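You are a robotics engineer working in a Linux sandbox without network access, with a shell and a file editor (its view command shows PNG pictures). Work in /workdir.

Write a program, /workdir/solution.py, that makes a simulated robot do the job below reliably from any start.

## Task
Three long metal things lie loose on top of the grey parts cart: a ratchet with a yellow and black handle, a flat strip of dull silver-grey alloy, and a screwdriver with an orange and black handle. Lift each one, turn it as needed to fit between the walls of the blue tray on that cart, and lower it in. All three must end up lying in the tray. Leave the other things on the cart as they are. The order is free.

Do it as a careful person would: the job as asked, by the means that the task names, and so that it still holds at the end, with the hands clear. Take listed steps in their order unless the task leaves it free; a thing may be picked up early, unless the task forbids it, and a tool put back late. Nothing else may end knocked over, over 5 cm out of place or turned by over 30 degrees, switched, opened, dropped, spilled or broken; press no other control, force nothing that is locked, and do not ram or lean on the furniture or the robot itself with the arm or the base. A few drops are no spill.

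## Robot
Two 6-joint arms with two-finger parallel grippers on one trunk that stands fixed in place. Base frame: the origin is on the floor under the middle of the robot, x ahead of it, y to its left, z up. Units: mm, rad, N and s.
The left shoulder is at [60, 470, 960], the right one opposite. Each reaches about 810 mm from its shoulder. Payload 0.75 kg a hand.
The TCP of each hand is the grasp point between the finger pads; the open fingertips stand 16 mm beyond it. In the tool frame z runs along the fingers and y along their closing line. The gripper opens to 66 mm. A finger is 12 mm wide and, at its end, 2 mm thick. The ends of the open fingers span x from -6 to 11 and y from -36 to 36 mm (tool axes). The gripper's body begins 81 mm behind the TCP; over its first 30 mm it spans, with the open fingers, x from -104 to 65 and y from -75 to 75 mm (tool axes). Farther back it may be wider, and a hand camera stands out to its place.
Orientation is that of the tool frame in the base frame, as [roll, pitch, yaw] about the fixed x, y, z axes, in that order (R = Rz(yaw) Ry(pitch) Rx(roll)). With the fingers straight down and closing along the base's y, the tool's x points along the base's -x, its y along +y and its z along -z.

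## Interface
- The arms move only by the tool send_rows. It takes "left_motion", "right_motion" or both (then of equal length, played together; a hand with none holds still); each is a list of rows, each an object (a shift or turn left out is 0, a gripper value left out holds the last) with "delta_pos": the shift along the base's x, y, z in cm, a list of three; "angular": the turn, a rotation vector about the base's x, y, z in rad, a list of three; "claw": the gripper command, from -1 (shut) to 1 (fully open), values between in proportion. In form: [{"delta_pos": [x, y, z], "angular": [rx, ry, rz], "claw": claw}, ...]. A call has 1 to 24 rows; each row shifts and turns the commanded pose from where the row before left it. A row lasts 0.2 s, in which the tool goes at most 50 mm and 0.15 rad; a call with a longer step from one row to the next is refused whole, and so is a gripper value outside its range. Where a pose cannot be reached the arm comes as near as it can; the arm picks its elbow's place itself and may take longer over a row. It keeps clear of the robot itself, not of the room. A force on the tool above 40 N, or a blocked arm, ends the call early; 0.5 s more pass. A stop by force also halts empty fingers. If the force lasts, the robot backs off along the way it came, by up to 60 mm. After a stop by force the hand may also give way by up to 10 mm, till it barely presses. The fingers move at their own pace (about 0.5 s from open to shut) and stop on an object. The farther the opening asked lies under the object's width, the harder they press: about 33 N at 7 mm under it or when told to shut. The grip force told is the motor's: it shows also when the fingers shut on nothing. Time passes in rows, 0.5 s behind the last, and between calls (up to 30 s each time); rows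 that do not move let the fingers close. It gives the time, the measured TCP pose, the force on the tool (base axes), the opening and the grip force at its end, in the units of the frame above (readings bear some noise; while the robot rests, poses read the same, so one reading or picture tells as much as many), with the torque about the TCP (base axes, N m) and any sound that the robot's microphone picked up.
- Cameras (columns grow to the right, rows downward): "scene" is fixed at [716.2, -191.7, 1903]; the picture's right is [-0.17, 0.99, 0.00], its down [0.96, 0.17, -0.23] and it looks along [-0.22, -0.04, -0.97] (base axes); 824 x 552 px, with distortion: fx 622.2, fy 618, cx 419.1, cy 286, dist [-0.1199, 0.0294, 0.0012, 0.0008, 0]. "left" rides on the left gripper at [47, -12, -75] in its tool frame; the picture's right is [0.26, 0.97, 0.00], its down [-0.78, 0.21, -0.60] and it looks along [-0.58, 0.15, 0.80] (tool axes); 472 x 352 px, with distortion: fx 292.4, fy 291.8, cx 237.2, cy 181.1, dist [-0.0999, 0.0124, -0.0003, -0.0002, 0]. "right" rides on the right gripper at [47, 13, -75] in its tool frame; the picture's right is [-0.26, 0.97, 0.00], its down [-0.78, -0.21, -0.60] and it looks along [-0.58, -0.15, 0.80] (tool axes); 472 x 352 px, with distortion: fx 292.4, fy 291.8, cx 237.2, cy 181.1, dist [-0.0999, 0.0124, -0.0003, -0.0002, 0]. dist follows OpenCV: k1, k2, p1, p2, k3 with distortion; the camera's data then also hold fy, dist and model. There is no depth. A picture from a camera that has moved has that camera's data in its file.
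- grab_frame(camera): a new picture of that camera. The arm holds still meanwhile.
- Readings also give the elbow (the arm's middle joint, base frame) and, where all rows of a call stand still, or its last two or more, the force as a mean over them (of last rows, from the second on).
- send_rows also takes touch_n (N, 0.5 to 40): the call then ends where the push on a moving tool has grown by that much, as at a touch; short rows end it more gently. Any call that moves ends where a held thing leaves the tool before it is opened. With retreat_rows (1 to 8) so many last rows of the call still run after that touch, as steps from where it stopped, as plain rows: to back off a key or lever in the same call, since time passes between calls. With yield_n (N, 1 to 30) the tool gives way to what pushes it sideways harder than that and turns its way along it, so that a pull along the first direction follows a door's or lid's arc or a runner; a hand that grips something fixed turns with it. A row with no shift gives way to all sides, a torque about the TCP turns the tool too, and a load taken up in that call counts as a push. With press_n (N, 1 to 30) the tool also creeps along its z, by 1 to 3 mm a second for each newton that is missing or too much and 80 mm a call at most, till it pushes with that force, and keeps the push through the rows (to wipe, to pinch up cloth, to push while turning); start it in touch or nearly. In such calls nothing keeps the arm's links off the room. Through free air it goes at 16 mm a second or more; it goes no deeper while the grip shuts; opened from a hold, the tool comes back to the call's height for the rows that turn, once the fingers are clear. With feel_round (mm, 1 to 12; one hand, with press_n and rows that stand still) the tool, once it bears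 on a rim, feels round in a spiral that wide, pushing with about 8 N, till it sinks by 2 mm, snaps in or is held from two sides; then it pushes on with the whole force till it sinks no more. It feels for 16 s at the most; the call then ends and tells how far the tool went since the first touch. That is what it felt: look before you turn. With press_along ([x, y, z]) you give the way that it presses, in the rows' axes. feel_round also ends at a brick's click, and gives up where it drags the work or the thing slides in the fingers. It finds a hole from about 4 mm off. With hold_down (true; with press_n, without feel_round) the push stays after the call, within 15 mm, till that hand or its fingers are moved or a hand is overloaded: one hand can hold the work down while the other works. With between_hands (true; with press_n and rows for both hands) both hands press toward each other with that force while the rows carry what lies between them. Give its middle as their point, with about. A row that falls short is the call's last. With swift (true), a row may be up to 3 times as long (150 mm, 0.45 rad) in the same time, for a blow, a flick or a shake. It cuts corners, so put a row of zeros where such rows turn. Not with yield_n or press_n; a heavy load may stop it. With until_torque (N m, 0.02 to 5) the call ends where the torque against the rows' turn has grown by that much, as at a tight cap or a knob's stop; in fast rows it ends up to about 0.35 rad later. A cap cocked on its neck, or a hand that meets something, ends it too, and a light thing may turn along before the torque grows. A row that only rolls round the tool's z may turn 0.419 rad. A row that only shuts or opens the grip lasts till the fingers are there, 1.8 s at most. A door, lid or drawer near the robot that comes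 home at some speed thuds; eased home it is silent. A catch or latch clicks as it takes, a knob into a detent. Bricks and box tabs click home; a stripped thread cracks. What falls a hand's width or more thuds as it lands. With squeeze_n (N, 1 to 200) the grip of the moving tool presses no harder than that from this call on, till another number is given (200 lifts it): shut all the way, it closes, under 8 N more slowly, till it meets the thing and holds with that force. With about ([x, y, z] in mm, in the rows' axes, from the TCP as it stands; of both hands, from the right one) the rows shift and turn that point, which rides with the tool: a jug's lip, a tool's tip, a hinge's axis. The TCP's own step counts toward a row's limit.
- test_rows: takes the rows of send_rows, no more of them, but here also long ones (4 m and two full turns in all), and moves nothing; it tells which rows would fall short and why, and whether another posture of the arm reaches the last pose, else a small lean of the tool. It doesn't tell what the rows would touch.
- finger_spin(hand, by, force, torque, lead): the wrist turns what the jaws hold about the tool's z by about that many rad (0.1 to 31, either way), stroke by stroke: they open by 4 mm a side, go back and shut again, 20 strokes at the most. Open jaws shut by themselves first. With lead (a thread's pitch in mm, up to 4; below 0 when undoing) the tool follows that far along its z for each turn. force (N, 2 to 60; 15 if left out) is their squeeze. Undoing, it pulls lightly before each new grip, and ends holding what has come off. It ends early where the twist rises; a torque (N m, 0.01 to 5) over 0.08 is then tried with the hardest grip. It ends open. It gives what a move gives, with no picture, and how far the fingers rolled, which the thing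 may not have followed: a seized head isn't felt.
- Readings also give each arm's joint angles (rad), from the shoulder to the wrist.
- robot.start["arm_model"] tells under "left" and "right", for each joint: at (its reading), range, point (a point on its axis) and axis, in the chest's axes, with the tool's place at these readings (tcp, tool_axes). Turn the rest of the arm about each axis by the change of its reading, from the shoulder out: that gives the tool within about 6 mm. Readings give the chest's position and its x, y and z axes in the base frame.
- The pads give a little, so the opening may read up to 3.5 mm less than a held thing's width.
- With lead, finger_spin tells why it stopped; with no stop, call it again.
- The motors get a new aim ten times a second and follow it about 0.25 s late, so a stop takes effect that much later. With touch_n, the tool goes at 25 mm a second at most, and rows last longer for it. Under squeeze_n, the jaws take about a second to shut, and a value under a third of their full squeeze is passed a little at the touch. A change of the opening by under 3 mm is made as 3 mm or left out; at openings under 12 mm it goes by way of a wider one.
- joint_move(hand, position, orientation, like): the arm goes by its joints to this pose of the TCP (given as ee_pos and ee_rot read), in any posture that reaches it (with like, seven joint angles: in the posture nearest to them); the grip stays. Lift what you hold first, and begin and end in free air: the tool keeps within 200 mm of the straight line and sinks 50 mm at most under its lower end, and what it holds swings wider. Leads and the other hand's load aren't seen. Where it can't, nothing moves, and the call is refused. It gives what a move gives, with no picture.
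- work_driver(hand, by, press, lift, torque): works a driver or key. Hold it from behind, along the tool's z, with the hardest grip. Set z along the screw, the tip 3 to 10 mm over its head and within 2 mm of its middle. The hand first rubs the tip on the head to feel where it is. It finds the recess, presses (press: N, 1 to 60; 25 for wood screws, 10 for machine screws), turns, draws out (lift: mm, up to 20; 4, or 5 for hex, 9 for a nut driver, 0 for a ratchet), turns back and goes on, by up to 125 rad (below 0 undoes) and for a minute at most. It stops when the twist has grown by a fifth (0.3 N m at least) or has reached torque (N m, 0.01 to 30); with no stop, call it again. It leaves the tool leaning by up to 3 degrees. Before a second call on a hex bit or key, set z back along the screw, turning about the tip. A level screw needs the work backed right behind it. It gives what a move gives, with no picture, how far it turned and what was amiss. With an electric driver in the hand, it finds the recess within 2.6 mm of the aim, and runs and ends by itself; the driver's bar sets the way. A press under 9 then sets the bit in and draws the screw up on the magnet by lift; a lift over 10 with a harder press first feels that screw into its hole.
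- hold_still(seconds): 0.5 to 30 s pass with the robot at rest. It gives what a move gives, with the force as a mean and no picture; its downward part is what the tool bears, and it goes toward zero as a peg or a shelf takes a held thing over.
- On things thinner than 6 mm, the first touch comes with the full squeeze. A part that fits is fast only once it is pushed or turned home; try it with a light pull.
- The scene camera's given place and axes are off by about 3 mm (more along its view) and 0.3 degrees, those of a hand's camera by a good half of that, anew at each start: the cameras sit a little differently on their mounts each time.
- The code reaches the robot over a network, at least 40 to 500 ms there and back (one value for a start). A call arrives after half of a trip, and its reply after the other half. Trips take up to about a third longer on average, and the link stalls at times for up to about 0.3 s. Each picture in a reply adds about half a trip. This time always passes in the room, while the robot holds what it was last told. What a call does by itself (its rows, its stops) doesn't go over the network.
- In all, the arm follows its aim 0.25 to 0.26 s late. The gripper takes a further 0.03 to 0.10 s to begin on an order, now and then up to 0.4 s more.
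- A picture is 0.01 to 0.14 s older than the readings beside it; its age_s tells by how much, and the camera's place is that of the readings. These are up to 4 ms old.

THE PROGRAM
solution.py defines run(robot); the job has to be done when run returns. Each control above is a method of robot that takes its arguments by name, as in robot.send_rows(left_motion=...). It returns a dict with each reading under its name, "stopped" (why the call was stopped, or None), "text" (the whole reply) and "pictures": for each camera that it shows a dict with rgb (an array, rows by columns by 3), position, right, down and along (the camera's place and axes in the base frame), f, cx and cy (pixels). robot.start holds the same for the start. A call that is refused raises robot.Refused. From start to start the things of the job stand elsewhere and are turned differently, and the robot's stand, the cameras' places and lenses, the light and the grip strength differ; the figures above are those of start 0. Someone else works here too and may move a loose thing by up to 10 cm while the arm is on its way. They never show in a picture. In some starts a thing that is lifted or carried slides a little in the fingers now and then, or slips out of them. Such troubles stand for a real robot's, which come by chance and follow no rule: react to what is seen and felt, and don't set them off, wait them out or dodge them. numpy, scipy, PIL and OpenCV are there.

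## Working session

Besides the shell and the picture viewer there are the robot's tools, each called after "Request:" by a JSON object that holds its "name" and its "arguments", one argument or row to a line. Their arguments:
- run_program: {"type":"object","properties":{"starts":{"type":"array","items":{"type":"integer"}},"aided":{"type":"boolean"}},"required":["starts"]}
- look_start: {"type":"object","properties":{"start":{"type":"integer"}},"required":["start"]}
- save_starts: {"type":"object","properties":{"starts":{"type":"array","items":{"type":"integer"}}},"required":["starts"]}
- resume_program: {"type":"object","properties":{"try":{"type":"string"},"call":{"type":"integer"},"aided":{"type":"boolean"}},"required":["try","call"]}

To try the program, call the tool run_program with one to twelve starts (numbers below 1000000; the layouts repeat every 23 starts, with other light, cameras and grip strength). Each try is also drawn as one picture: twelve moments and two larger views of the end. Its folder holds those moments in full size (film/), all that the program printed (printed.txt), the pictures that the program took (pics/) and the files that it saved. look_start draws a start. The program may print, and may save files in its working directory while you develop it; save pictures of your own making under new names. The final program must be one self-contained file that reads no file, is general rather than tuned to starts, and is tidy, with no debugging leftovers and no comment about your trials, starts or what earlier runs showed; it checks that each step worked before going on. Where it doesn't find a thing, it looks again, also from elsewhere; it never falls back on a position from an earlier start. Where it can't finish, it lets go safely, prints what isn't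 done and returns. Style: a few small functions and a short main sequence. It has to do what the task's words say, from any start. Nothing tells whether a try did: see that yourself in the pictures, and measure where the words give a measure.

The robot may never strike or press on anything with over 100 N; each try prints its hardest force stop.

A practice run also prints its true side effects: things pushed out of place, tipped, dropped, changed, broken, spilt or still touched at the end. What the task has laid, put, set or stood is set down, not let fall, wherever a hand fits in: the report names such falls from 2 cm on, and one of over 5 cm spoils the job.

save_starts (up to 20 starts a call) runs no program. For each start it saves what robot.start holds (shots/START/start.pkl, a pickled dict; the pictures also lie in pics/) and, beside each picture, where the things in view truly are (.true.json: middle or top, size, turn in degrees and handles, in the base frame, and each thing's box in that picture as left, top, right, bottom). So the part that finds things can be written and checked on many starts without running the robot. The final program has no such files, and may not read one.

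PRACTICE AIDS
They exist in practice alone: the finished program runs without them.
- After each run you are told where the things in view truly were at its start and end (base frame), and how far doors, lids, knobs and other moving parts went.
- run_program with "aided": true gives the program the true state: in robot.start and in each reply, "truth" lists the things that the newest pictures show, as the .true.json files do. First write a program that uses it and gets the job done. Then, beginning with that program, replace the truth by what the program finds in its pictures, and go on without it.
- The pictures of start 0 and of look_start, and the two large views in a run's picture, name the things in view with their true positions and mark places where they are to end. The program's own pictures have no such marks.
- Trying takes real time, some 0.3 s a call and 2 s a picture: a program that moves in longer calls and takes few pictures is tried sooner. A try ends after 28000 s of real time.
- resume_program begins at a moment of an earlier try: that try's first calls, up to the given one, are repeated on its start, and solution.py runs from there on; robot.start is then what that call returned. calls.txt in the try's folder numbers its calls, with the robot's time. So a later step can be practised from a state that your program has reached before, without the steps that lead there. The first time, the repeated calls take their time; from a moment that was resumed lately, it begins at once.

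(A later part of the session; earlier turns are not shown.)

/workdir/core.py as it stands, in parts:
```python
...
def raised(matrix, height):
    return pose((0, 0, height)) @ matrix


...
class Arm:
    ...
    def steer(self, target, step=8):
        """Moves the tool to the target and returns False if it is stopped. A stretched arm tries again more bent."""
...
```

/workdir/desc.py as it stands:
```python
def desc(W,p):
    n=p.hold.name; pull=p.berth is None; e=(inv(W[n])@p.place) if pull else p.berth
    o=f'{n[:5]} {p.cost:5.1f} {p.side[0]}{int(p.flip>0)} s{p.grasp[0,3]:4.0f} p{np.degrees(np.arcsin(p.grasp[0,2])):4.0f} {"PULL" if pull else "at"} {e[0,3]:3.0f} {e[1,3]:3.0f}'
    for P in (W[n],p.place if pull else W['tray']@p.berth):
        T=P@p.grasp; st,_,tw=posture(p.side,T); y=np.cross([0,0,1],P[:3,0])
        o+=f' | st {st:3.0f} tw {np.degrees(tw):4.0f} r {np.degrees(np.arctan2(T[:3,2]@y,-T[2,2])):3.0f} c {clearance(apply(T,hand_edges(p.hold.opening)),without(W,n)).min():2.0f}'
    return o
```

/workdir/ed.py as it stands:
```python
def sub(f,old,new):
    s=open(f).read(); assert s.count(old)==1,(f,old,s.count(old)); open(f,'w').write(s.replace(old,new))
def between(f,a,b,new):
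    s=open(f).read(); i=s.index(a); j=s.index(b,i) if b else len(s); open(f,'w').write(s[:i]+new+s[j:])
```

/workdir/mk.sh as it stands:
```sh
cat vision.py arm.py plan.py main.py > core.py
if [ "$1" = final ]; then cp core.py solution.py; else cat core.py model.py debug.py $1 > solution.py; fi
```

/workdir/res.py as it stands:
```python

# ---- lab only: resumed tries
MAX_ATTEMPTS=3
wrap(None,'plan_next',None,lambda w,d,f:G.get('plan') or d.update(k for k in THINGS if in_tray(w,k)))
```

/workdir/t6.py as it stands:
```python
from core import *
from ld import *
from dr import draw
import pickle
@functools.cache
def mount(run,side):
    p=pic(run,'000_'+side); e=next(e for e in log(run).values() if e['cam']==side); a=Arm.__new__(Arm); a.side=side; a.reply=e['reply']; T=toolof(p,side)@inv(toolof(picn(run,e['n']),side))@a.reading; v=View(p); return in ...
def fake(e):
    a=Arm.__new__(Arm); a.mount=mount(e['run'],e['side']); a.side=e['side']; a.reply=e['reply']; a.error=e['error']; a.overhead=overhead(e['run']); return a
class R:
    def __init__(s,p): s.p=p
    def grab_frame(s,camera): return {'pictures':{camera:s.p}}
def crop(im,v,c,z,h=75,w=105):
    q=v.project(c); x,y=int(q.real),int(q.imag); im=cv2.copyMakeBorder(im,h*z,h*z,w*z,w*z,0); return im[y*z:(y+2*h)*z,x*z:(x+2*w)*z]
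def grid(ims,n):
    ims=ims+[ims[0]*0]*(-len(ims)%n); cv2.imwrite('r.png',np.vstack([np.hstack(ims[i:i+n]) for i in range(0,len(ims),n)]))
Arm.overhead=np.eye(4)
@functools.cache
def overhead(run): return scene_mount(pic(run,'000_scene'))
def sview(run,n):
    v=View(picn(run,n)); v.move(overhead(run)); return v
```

```bash
cd /workdir && cat tb.sh tp.py rp.py; ls runs | tail -20
```

```text
# tb.sh RUN planA planB : full trace between two plans
awk "/PLAN #$2 /{p=1} /PLAN #$3 /{p=0} p" runs/$1/trace.txt | sed 's/want.*miss/miss/; s/^ *//; s/TRUE \([a-z]*\) ([^)]*)/T \1/; s/slack \[[^]]*\]//; s/rows //' | grep -v "^find" | awk '/^miss/{sub(/ \|.*/,"]");printf " %s",$0;next}{printf "\n%s",$0}' | tr -s ' ' | cut -c1-130
exec(open('vision.py').read()+open('arm.py').read()+open('plan.py').read()+open('lab2.py').read())
from show import load
import time,sys
def W_(i):
    W=truth(load(i)[1]); W['cart']=W['tray']@pose((0,-190,0),(0,0,-np.pi/2)); return W
exec(open('desc.py').read())
def play(W,hook=None):
    names=list(THINGS); out=[]
    for _ in range(6):
        if not names: break
        p=plan_next(W,set(THINGS)-set(names),[])
        if hook and hook(W,p): p=plan_next(W,set(THINGS)-set(names),[p]); hook=None
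        if p is None: p=best_plan(W,names,[]); out.append((p,desc(W,p))); break
        out.append((p,desc(W,p))); n=p.hold.name
        if p.berth is None: W[n]=p.place
        else:
            b=p.berth; W[n]=W['tray']@pose(b[:3,3],(0,0,np.arctan2(b[1,0],b[0,0]))); names.remove(n)
    return out
if __name__=='__main__':
  for i in map(int,sys.argv[1:]):
    t0=time.time(); o=play(W_(i)); print(i,f'{time.time()-t0:.1f}s')
    for p,d in o: print('   ',d,flush=True)
"""rp.py RUN n n ..: survey + plan on frames of an unlogged run"""
import sys,warnings; warnings.simplefilter('ignore')
from t6 import *
import core
exec(open('desc.py').read()); np.set_printoptions(precision=0,suppress=True)
def frames(run):
    F=sorted(glob.glob(f'runs/{run}/pics/*.png'))[3:]; C=[int(l.split()[0]) for l in open(f'runs/{run}/calls.txt') if 'grab' in l]
    return {c:f.split('/')[-1][:-4] for c,f in zip(C,F)}
def world_at(run,n):
    v=View(pic(run,frames(run)[n])); v.move(overhead(run)); core.lookouts=lambda a:[v]; return survey({},list(THINGS))
if __name__=='__main__':
  run=sys.argv[1]; T0=None
  for n in map(int,sys.argv[2:]):
    W=world_at(run,n); T0=W['tray']@pose(turn=(0,0,-np.pi/2)) if T0 is None else T0
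    f=lambda k:(lambda p:f'{k[:3]} {p[0,3]:.0f} {p[1,3]:.0f} {(np.degrees(np.arctan2(p[1,0],p[0,0]))+45)%90-45:.0f}')(inv(T0)@W[k])
    p=plan_next(W,{k for k in THINGS if in_tray(W,k)},[]); print(n,f('cart'),f('tray'),f('strip'),'|',p and ' '.join(desc(W,p).split()),flush=True)
022_start63
022_start64
024_start65
024_start66
025_start67
025_start68
025_start69
025_start70
025_start71
025_start72
025_start73
025_start74
025_start75
025_start76
025_start77
025_start78
026_start79
026_start80
027_start79
028_start79
```

```bash
cd /workdir && diff v026/main.py main.py; diff v026/plan.py plan.py; cat runs/028_start79/printed.txt; sh tb.sh 028_start79 5 999 | head -50
```

```text
5a6
> PRESS = 9   # how far below a thing's top the soft arm aims to press on it lightly
60,61c61,62
< def pinch(arm, world, plan):
<     """Comes down on a thing, looking at each stage, and shuts the fingers. Returns whether they hold it as planned."""
---
> def descend(arm, world, plan):
>     """Comes down to just above a thing, looking at each stage. Returns the tool's pose at the thing, or None."""
65c66
<         return False
---
>         return None
69c70
<             return False
---
>             return None
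71c72
<             return False
---
>             return None
74c75,80
<             return False
---
>             return None
>     return goal
> 
> 
> def pinch(arm, hold, goal):
>     """Shuts the fingers in stages, so that a miss shoves nothing aside. Returns whether they hold the thing."""
76c82
<     for sink, gap in ((0, plan.hold.width + 3), (2 + 8 * abs(goal[2, 1]), 0)):
---
>     for sink, gap in ((0, hold.width + 3), (2 + 8 * abs(goal[2, 1]), max(hold.width - 9, 0))):
80c86,94
<     return arm.gap > 0.4 * plan.hold.width and not disturbed(arm, world, name)
---
>     if arm.gap < gap + 2:
>         return False
>     arm.grip(0)
>     return arm.gap > 0.4 * hold.width
> 
> 
> def pull(arm, start, motion, height):
>     """Draws a thing over the cart's top, with the tool this far above its place at the thing."""
>     return all([arm.steer(raised(start, height)) and arm.steer(raised(motion @ start, height)), arm.steer(motion @ start)])
129c143,144
<     if not pinch(arm, world, plan):
---
>     name, goal = plan.hold.name, descend(arm, world, plan)
>     if goal is None or plan.hold.width and not pinch(arm, plan.hold, goal) or disturbed(arm, world, name):
133,134c148
<         goal = plan.place @ inv(world[plan.hold.name]) @ origin
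<         return all([arm.steer(raised(origin, 12)), arm.steer(raised(goal, 12)), arm.steer(goal)])
---
>         return pull(arm, goal, plan.place @ inv(world[name]), 12 if plan.hold.width else -PRESS)
6a7
> # A hold of no width is a light press of the shut fingers on the thing's top.
8,12c9,13
< LIFT_HOLDS = [Hold('strip', 0, 64, 31, 39, 3.5, 0.08), Hold('ratchet', 32, 6, 15, 28, 11, 0.25),
<               Hold('screwdriver', -40, 6, 32, 42, 10, 0.25)]
< PULL_HOLDS = [Hold('strip', -85, 18, 31, 39, 3.5, 0.08), Hold('strip', 85, 18, 31, 39, 3.5, 0.08),
<               Hold('ratchet', -60, 25, 30, 42, 9, 0.25), Hold('ratchet', 35, 22, 15, 28, 11, 0.25),
<               Hold('screwdriver', -65, 22, 34, 44, 10, 0.25), Hold('screwdriver', 45, 30, 5, 20, 11, 0.25)]
---
> LIFT_HOLDS = [Hold('strip', 0, 64, 31, 39, 3.5, 0.17), Hold('ratchet', 32, 6, 15, 28, 11, 0.8),
>               Hold('screwdriver', -40, 6, 32, 42, 10, 0.8)]
> PULL_HOLDS = [Hold('strip', 0, 100, 0, 0, -7, 0.6),
>               Hold('ratchet', -60, 25, 30, 42, 9, 0.8), Hold('ratchet', 35, 22, 15, 28, 11, 0.8),
>               Hold('screwdriver', -65, 22, 34, 44, 10, 0.8), Hold('screwdriver', 45, 30, 5, 20, 11, 0.8)]
94c95,96
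<     along, pitch, roll = hold.middle + hold.leeway * np.tanh(choice[0] / 2), 0.3 * choice[1], hold.roll * choice[2]
---
>     along = hold.middle + hold.leeway * np.tanh(choice[0] / 2)
>     pitch, roll = 0.3 * choice[1], hold.roll * np.tanh(choice[2] / 3)
PLAN #1 strip 186.7 l1 s  73 p -39 PULL  43 -11 | st 559 tw  -42 r   8 c  6 | st 525 tw  -53 r   8 c 12
PLAN #24 strip  92.2 l1 s  56 p -21 at   6  49 | st 570 tw  -28 r  -1 c  0 | st 570 tw  101 r   4 c -1
```

```bash
cd /workdir && for r in runs/02[0-5]_*/trace.txt runs/01[78]_*/trace.txt; do awk '/^PLAN/{n=$3; p=($0~/PULL/)?"PULL":"lift"; s=$0} /gap/{for(i=1;i<=NF;i++) if($i=="gap") g=$(i+1)} /pinch True/{print n,p,g}' $r; done | sort -k1,2 -k3n | awk '{k=$1" "$2; a[k]=a[k]" "int($3+0.5)} END{for(k in a) print k":"a[k]}'
```

```text
strip lift: 31 31 31 31 31 31 31 31 31 31 31 31 31 31 31 31 31 31 31 31 31 31 31 31 32 32 32 32 32 32 32 32 32 32 32 32 32 32 32 32 32 32 32 32 32 32 32 32 32 32 33 33 33
ratch lift: 12 15 15 15 15 15 15 15 15 15 15 15 15 15 15 15 15 15 15 15 15 15 15 15 15 15 15 15 16 16 16 16 16 16 16 16 16 16 16 16 16 16 16 16 16 16 16 16 16 16 16 16 16
screw lift: 27 28 30 30 30 30 30 30 30 30 30 30 30 30 30 30 30 31 31 31 31 31 31 31 31 31 31 31 31 31 31 31 31 31 31 31 31 31 31 31 31 32 32 32 32 32 32 32 33
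ratch PULL: 14 15 15 29 30
screw PULL: 5 5
strip PULL: 31 31 33
```

```bash
cd /workdir && python - <<'E'
from ed import *
sub('main.py',"""    return all([arm.steer(raised(start, height)) and arm.steer(raised(motion @ start, height)), arm.steer(motion @ start)])
""","""    drawn = arm.steer(raised(start, height)) and arm.steer(raised(motion @ start, height))
    return arm.steer(raised(arm.tool, -height)) and drawn
""")
E
sh mk.sh res.py
```

```text
(no output)
```

Request:
{"name": "resume_program", "arguments": {
  "try": "026_start79",
  "call": 164,
  "aided": true
}}

```text
start 79: the program ran to its end; ended at 384 s after 48 calls; force stops 0; side effects: none; picture: runs/029_start79/film.png
truly, at the start (base frame, mm): ratchet middle [651.0, -60.0, 804.0], turned -135.0 degrees; parts tray middle [538.0, 52.0, 811.0], turned -45.0 degrees; dull alloy trim strip middle [689.0, 149.0, 795.0], turned -45.0 degrees; cross screwdriver middle [443.0, -100.0, 803.0], turned -45.0 degrees; shampoo bottle middle [745.0, -349.0, 885.0], turned -135.0 degrees
truly, at the end (base frame, mm): ratchet middle [519.0, 57.0, 808.0], turned -134.0 degrees; parts tray middle [532.0, 50.0, 811.0], turned -45.0 degrees; dull alloy trim strip middle [496.0, 78.0, 799.0], turned 45.0 degrees; cross screwdriver middle [559.0, 24.0, 807.0], turned 45.0 degrees
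PLAN #1 strip  82.7 l1 s  53 p -22 at  -4  48 | st 568 tw  -29 r   6 c  3 | st 572 tw  106 r   5 c -1
```

Request:
{"name": "resume_program", "arguments": {
  "try": "026_start79",
  "call": 215,
  "aided": true
}}

```text
start 79: the program ran to its end; ended at 526 s after 58 calls; force stops 0; side effects: dull trim on the floor; dull trim was dropped, not set down; picture: runs/030_start79/film.png
truly, at the start (base frame, mm): ratchet middle [651.0, -60.0, 804.0], turned -135.0 degrees; parts tray middle [538.0, 52.0, 811.0], turned -45.0 degrees; dull alloy trim strip middle [689.0, 149.0, 795.0], turned -45.0 degrees; cross screwdriver middle [443.0, -100.0, 803.0], turned -45.0 degrees; shampoo bottle middle [745.0, -349.0, 885.0], turned -135.0 degrees
truly, at the end (base frame, mm): ratchet middle [520.0, 57.0, 808.0], turned -134.0 degrees; parts tray middle [533.0, 50.0, 811.0], turned -44.0 degrees; dull alloy trim strip middle [988.0, 137.0, 7.0], turned 161.0 degrees; cross screwdriver middle [560.0, 25.0, 807.0], turned 46.0 degrees
  NOT FOUND #2 strip
  NOT FOUND #4 strip
  NOT FOUND #6 strip
PLAN #10 strip  54.2 r0 s  -1 p   1 PULL -35  12 | st 523 tw   91 r  -9 c  7 | st 513 tw   95 r  -9 c 17
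  descend False 15
  NOT FOUND #20 strip
  NOT FOUND #22 strip
PLAN #25 strip  96.8 r0 s -58 p  44 at   9  55 | st 574 tw    2 r   3 c 10 | st 530 tw    1 r   9 c -2
  descend False 32
  NOT FOUND #36 strip
  NOT FOUND #38 strip
PLAN #41 strip  46.7 r0 s -51 p  33 at   3  51 | st 563 tw   -4 r  -2 c  7 | st 558 tw   -5 r   8 c  0
  descend False 45
  NOT FOUND #49 strip
  NOT FOUND #51 strip
Not done: the strip was not laid down in the tray.
```

View /workdir/runs/030_start79/film.png

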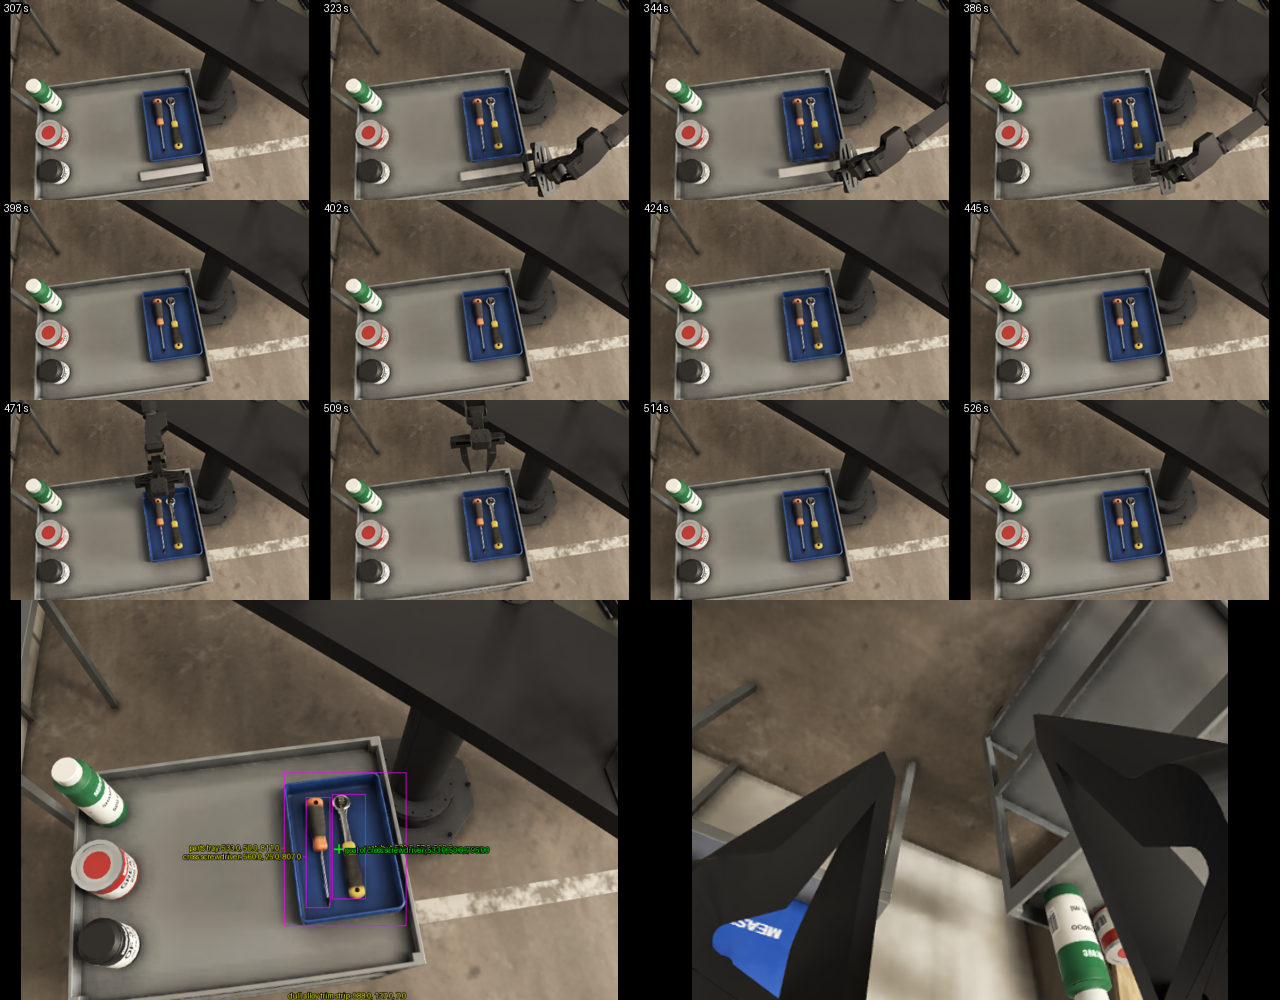

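```bash
cd /workdir && grep -E "TRUE|find|NOT|PLAN" runs/030_start79/trace.txt | head -30; sed -n 205,225p runs/030_start79/calls.txt | cut -c1-150; echo; sed -n 205,225p runs/026_start79/calls.txt | cut -c1-150
```

```text
      TRUE ratchet (520.0, 57.0, 808.0) uvz [ 0. -0. 20.] yaw 0.0 tilt 0 z 4.0..37.0
      TRUE tray (533.0, 50.0, 811.0) uvz [-0.  0. 23.] yaw -44.0 tilt 0 z 0.0..45.0
      TRUE strip (988.0, 137.0, 7.0) uvz [ 266.9  378.7 -781. ] yaw 205.0 tilt 180 z -788.0..-774.0
      TRUE screwdriver (560.0, 25.0, 807.0) uvz [36.8  0.8 19. ] yaw 90.0 tilt 0 z 4.0..35.0
  NOT FOUND #2 strip
  NOT FOUND #4 strip
  NOT FOUND #6 strip
  find #9 cart [668.6 -79.3 788. ] 135.1 pitch 0
  find #9 tray [529.2  52.5 788. ] 45.4 pitch 0
  find #9 ratchet [-3. 13. 16.] -179.9 pitch 0
  find #9 screwdriver [ -1.3 -37.3  19. ] -0.8 pitch 0
  find #9 strip [-147.5  -34.8    7. ] 89.6 pitch 0
PLAN #10 strip  54.2 r0 s  -1 p   1 PULL -35  12 | st 523 tw   91 r  -9 c  7 | st 513 tw   95 r  -9 c 17
  NOT FOUND #20 strip
  NOT FOUND #22 strip
  find #24 cart [668.6 -79.3 788. ] 135.1 pitch 0
  find #24 tray [529.2  52.5 788. ] 45.4 pitch 0
  find #24 ratchet [-3. 13. 16.] -179.8 pitch 0
  find #24 screwdriver [ -1.3 -37.3  19. ] -0.8 pitch 0
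  find #24 strip [ 24.4 -44.3  35. ] -0.8 pitch -14
PLAN #25 strip  96.8 r0 s -58 p  44 at   9  55 | st 574 tw    2 r   3 c 10 | st 530 tw    1 r   9 c -2
  NOT FOUND #36 strip
  NOT FOUND #38 strip
  find #40 cart [668.6 -79.3 788. ] 135.1 pitch 0
  find #40 tray [529.2  52.5 788. ] 45.4 pitch 0
  find #40 ratchet [-3. 13. 16.] -179.8 pitch 0
  find #40 screwdriver [ -1.3 -37.3  19. ] -0.8 pitch 0
  find #40 strip [ 25.6 -35.4  47. ] -1.3 pitch 2
PLAN #41 strip  46.7 r0 s -51 p  33 at   3  51 | st 563 tw   -4 r  -2 c  7 | st 558 tw   -5 r   8 c  0
  NOT FOUND #49 strip
205 378.8 s send_rows
206 378.9 s grab_frame
207 379.4 s grab_frame
208 381.3 s send_rows
209 382.6 s send_rows
210 383.8 s send_rows
211 385.2 s send_rows
212 386.4 s send_rows
213 388.5 s send_rows
214 391.6 s send_rows
215 395.9 s send_rows
216 397.4 s send_rows
217 397.5 s grab_frame
218 397.7 s grab_frame
219 398.0 s grab_frame
220 401.7 s send_rows
221 401.9 s grab_frame
222 407.0 s send_rows
223 407.2 s grab_frame
224 410.5 s send_rows
225 410.6 s grab_frame

205 378.3 s send_rows
206 378.4 s grab_frame
207 379.0 s grab_frame
208 380.9 s send_rows
209 382.1 s send_rows
210 383.2 s send_rows
211 384.4 s send_rows
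212 385.7 s send_rows
213 387.0 s send_rows
214 390.0 s send_rows
215 394.3 s send_rows
216 394.5 s grab_frame
217 400.1 s send_rows
218 405.6 s send_rows
219 407.3 s send_rows
220 407.4 s grab_frame
221 410.3 s send_rows
222 411.1 s send_rows
223 411.3 s grab_frame
224 413.1 s send_rows
225 413.3 s grab_frame
```

```bash
cd /workdir && sh mk.sh
```

```text
(no output)
```

Request:
{"name": "run_program", "arguments": {
  "starts": [102,81],
  "aided": true
}}

```text
start 102: the program ran to its end; ended at 305 s after 176 calls; force stops 0; side effects: none; picture: runs/031_start102/film.png
truly, at the start (base frame, mm): ratchet middle [651.0, -60.0, 804.0], turned -135.0 degrees; parts tray middle [538.0, 53.0, 811.0], turned -45.0 degrees; dull alloy trim strip middle [689.0, 149.0, 795.0], turned -45.0 degrees; cross screwdriver middle [443.0, -100.0, 803.0], turned -45.0 degrees
truly, at the end (base frame, mm): ratchet middle [568.0, 25.0, 808.0], turned -136.0 degrees; parts tray middle [535.0, 59.0, 811.0], turned -45.0 degrees; dull alloy trim strip middle [511.0, 87.0, 799.0], turned -136.0 degrees; cross screwdriver middle [545.0, 52.0, 807.0], turned 35.0 degrees
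PLAN #3 strip  35.5 l1 s  52 p -25 at  -0   5 | st 567 tw  -28 r   0 c -0 | st 558 tw  122 r  21 c 12
  descend False 10
PLAN #14 screw  28.2 l0 s -39 p  22 at   2   4 | st 567 tw   17 r  -1 c  0 | st 546 tw  118 r -23 c 14
PLAN #52 ratch  42.9 r1 s  36 p -31 at  -8 -55 | st 568 tw    5 r  19 c  7 | st 565 tw   -5 r   9 c  1
PLAN #91 strip  99.2 l1 s  80 p -42 PULL  98  -6 | st 565 tw  -39 r   2 c  6 | st 478 tw  -69 r   2 c  5
PLAN #113 strip  60.2 l1 s  47 p -25 PULL   5  -8 | st 547 tw  -25 r  -4 c  9 | st 545 tw  -27 r  -4 c 15
PLAN #133 strip  52.4 l1 s  56 p -15 at   3  40 | st 568 tw  -24 r  -1 c  0 | st 570 tw -114 r -10 c  2

start 81: the program ran to its end; ended at 204 s after 132 calls; force stops 0; side effects: none; picture: runs/031_start81/film.png
truly, at the start (base frame, mm): ratchet middle [609.0, -80.0, 804.0], turned -138.0 degrees; parts tray middle [502.0, 39.0, 811.0], turned -48.0 degrees; dull alloy trim strip middle [658.0, 127.0, 795.0], turned -48.0 degrees; cross screwdriver middle [399.0, -109.0, 803.0], turned -48.0 degrees; measuring set case middle [613.0, -869.0, 820.0], turned -138.0 degrees
truly, at the end (base frame, mm): ratchet middle [535.0, -3.0, 808.0], turned -138.0 degrees; parts tray middle [503.0, 39.0, 811.0], turned -47.0 degrees; dull alloy trim strip middle [506.0, 37.0, 799.0], turned -139.0 degrees; cross screwdriver middle [462.0, 76.0, 807.0], turned 44.0 degrees; shampoo bottle middle [688.0, -374.0, 885.0], turned -138.0 degrees
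PLAN #3 strip  34.2 l1 s  53 p -22 at   2  -0 | st 570 tw  -26 r  -1 c  1 | st 558 tw -128 r -25 c  9
PLAN #49 screw  24.5 r0 s -40 p  17 at  -9  47 | st 517 tw -113 r  -0 c  2 | st 566 tw   -7 r  11 c  4
PLAN #91 ratch   8.0 r1 s  34 p -27 at  -3 -51 | st 548 tw   -0 r  11 c 19 | st 548 tw  -15 r  12 c  4
```

```bash
cd /workdir && grep -E "TRUE|PLAN" runs/031_start102/trace.txt | sed 's/TRUE \([a-z]*\) ([^)]*)/T \1/' | tr -s ' ' | cut -c1-120; sh tb.sh 031_start102 91 133 | grep -v locate | head -60
```

```text
 T ratchet uvz [ 0. 0. 16.] yaw 0.0 tilt 0 z 0.0..33.0
 T tray uvz [ 0. 0. 23.] yaw -45.0 tilt 0 z 0.0..45.0
 T strip uvz [ 38.9 174.7 7. ] yaw 0.0 tilt 0 z 0.0..14.0
 T screwdriver uvz [ 41. -175.4 15. ] yaw 0.0 tilt 0 z 0.0..31.0
PLAN #3 strip 35.5 l1 s 52 p -25 at -0 5 | st 567 tw -28 r 0 c -0 | st 558 tw 122 r 21 c 12
 T strip uvz [115.3 164.8 7. ] yaw 0.0 tilt 0 z 0.0..14.0
PLAN #14 screw 28.2 l0 s -39 p 22 at 2 4 | st 567 tw 17 r -1 c 0 | st 546 tw 118 r -23 c 14
 T screwdriver uvz [ 41. -173.9 102. ] yaw -1.0 tilt 3 z 80.0..123.0
 T screwdriver uvz [ -7.8 4.9 107. ] yaw 89.0 tilt 22 z 84.0..130.0
 T screwdriver uvz [-6.4 2.1 83. ] yaw 91.0 tilt 23 z 61.0..106.0
 T screwdriver uvz [-7.1 2.8 68. ] yaw 90.0 tilt 22 z 46.0..90.0
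 T tray uvz [ 0. 0. 23.] yaw -45.0 tilt 0 z 0.0..45.0
 T screwdriver uvz [11.3 2.8 19. ] yaw 82.0 tilt 22 z -1.0..40.0
PLAN #52 ratch 42.9 r1 s 36 p -31 at -8 -55 | st 568 tw 5 r 19 c 7 | st 565 tw -5 r 9 c 1
 T ratchet uvz [165.5 1.4 16. ] yaw -90.0 tilt 0 z 0.0..33.0
 T ratchet uvz [164.8 2.1 102. ] yaw -88.0 tilt 4 z 78.0..125.0
 T ratchet uvz [ 52.3 -12.7 103. ] yaw -91.0 tilt 10 z 82.0..124.0
 T ratchet uvz [48.8 -2.1 70. ] yaw -90.0 tilt 10 z 48.0..91.0
 T ratchet uvz [50.2 -2.1 57. ] yaw -92.0 tilt 10 z 36.0..78.0
 T ratchet uvz [46. 0.7 20. ] yaw -91.0 tilt 0 z 4.0..37.0
 T tray uvz [ 0. 0. 23.] yaw -45.0 tilt 0 z 0.0..45.0
 T screwdriver uvz [12.7 1.4 19. ] yaw 80.0 tilt 22 z -1.0..40.0
PLAN #91 strip 99.2 l1 s 80 p -42 PULL 98 -6 | st 565 tw -39 r 2 c 6 | st 478 tw -69 r 2 c 5
 T strip uvz [ 24.7 167.6 7. ] yaw 0.0 tilt 0 z 0.0..14.0
PLAN #113 strip 60.2 l1 s 47 p -25 PULL 5 -8 | st 547 tw -25 r -4 c 9 | st 545 tw -27 r -4 c 15
 T strip uvz [ 15.6 172.5 7. ] yaw 0.0 tilt 0 z 0.0..14.0
PLAN #133 strip 52.4 l1 s 56 p -15 at 3 40 | st 568 tw -24 r -1 c 0 | st 570 tw -114 r -10 c 2
 T strip uvz [ 15.6 173.9 96. ] yaw 0.0 tilt 4 z 82.0..110.0
 T strip uvz [-41.7 2.1 102. ] yaw -91.0 tilt 14 z 88.0..115.0
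 T strip uvz [-36.1 2.1 69. ] yaw -91.0 tilt 15 z 55.0..82.0
 T strip uvz [-38.9 4.9 59. ] yaw -92.0 tilt 14 z 47.0..71.0
 T strip uvz [-36.8 2.8 11. ] yaw -91.0 tilt 0 z 4.0..18.0

PLAN #91 strip 99.2 l1 s 80 p -42 PULL 98 -6 | st 565 tw -39 r 2 c 6 | st 478 tw -69 r 2 c 5
#92 l 2 z 291.2 F [-0.2 -1.6 -9.7] gap 0.0 st 401 
#93 l 24 z 113.8 F [-17.8 7.4 1.1] gap 0.0 st 495 
#94 l 3 z 97.3 F [-18.9 7. 1. ] gap 0.0 st 520 miss [-3.4 1.6 -19.7]
#95 l 6 z 91.5 F [-0.1 0.5 6. ] gap 0.0 st 520 miss [-0.1 -0.4 -1.8]
#97 l 10 z 70.4 F [-24.9 10.2 2. ] gap 0.0 st 545 miss [0.2 0.3 -0.6]
#99 l 5 z 53.0 F [-25.7 10.3 2.8] gap 0.0 st 560 miss [-0.1 -0.5 -0.8]
slide #101 strip 1.0
#102 l 3 z 40.8 F [-26.3 11.6 3. ] gap 0.0 st 567 miss [-1.4 0.1 -1.0]
#104 l 1 z 38.4 F [-24.1 10.7 4.7] gap 0.0 st 570 miss [-0.5 -0.0 -0.8]
slide #105 strip 1.0
#106 l 4 z 33.8 F [-25.1 11.8 10.4] gap 0.0 st 577 miss [4.5 0.1 12.6]
#107 l 24 z 34.4 F [20.6 -8.4 -3.2] gap 0.0 st 531 
#108 l 22 z 34.8 F [18.8 -7.8 -0.5] gap 0.0 st 491 miss [4.6 -4.5 13.6]
#109 l 4 z 35.0 F [10.3 -4.2 -4. ] gap 0.0 st 491 miss [-2.9 2.3 -8.8]
pull True 109
#110 l 2 z 35.2 F [-4.8 0.6 0.4] gap 8.1 st 491 
#111 l 18 z 119.3 F [16.9 -6.5 -5.6] gap 8.1 st 459 miss [-2.1 0.9 -7.8]
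#112 l 24 z 285.4 F [ 0.3 -1.3 -9. ] gap 8.1 st 395 miss [4.0 -0.7 13.4]
T strip uvz [ 24.7 167.6 7. ] yaw 0.0 tilt 0 z 0.0..14.0
PLAN #113 strip 60.2 l1 s 47 p -25 PULL 5 -8 | st 547 tw -25 r -4 c 9 | st 545 tw -27 r -4 c 15
#114 l 2 z 285.9 F [ 1.8 0.8 -6.9] gap 0.0 st 395 
#115 l 21 z 115.0 F [-20. 9.4 0.6] gap 0.0 st 529 miss [-3.1 0.8 -17.3]
#116 l 4 z 106.0 F [22.1 -7.8 -1.6] gap 0.0 st 524 miss [0.8 0.0 -1.7]
#118 l 9 z 81.1 F [-25.1 9.5 -0.9] gap 0.0 st 542 miss [-1.5 0.1 0.6]
#120 l 4 z 59.2 F [-24.8 10.3 0.6] gap 0.0 st 551 miss [-0.3 0.7 -0.6]
slide #122 strip 0.5
#123 l 3 z 45.0 F [-23.2 11.4 3.6] gap 0.0 st 553 miss [-0.8 1.0 -0.3]
#125 l 1 z 42.0 F [-22.8 9.7 3.1] gap 0.0 st 554 miss [-0.1 -1.0 0.1]
slide #126 strip 0.6
#127 l 3 z 36.5 F [-21.5 10.7 10.9] gap 0.0 st 558 miss [4.1 -2.0 14.4]
#128 l 4 z 36.1 F [ 3.1 -6. 16.4] gap 0.0 st 557 miss [3.0 -12.1 14.0]
#129 l 2 z 36.8 F [ 5.2 -4. -0.8] gap 0.0 st 557 miss [-1.5 7.7 -8.3]
pull True 129
#130 l 2 z 37.1 F [-3. 1.1 0.7] gap 8.1 st 557 
#131 l 11 z 121.5 F [ 22.8 -10.1 -2. ] gap 8.1 st 544 miss [-3.2 6.1 -18.2]
#132 l 18 z 288.8 F [11.1 -3.2 6. ] gap 8.1 st 396 miss [1.9 -1.5 16.8]
T strip uvz [ 15.6 172.5 7. ] yaw 0.0 tilt 0 z 0.0..14.0
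```

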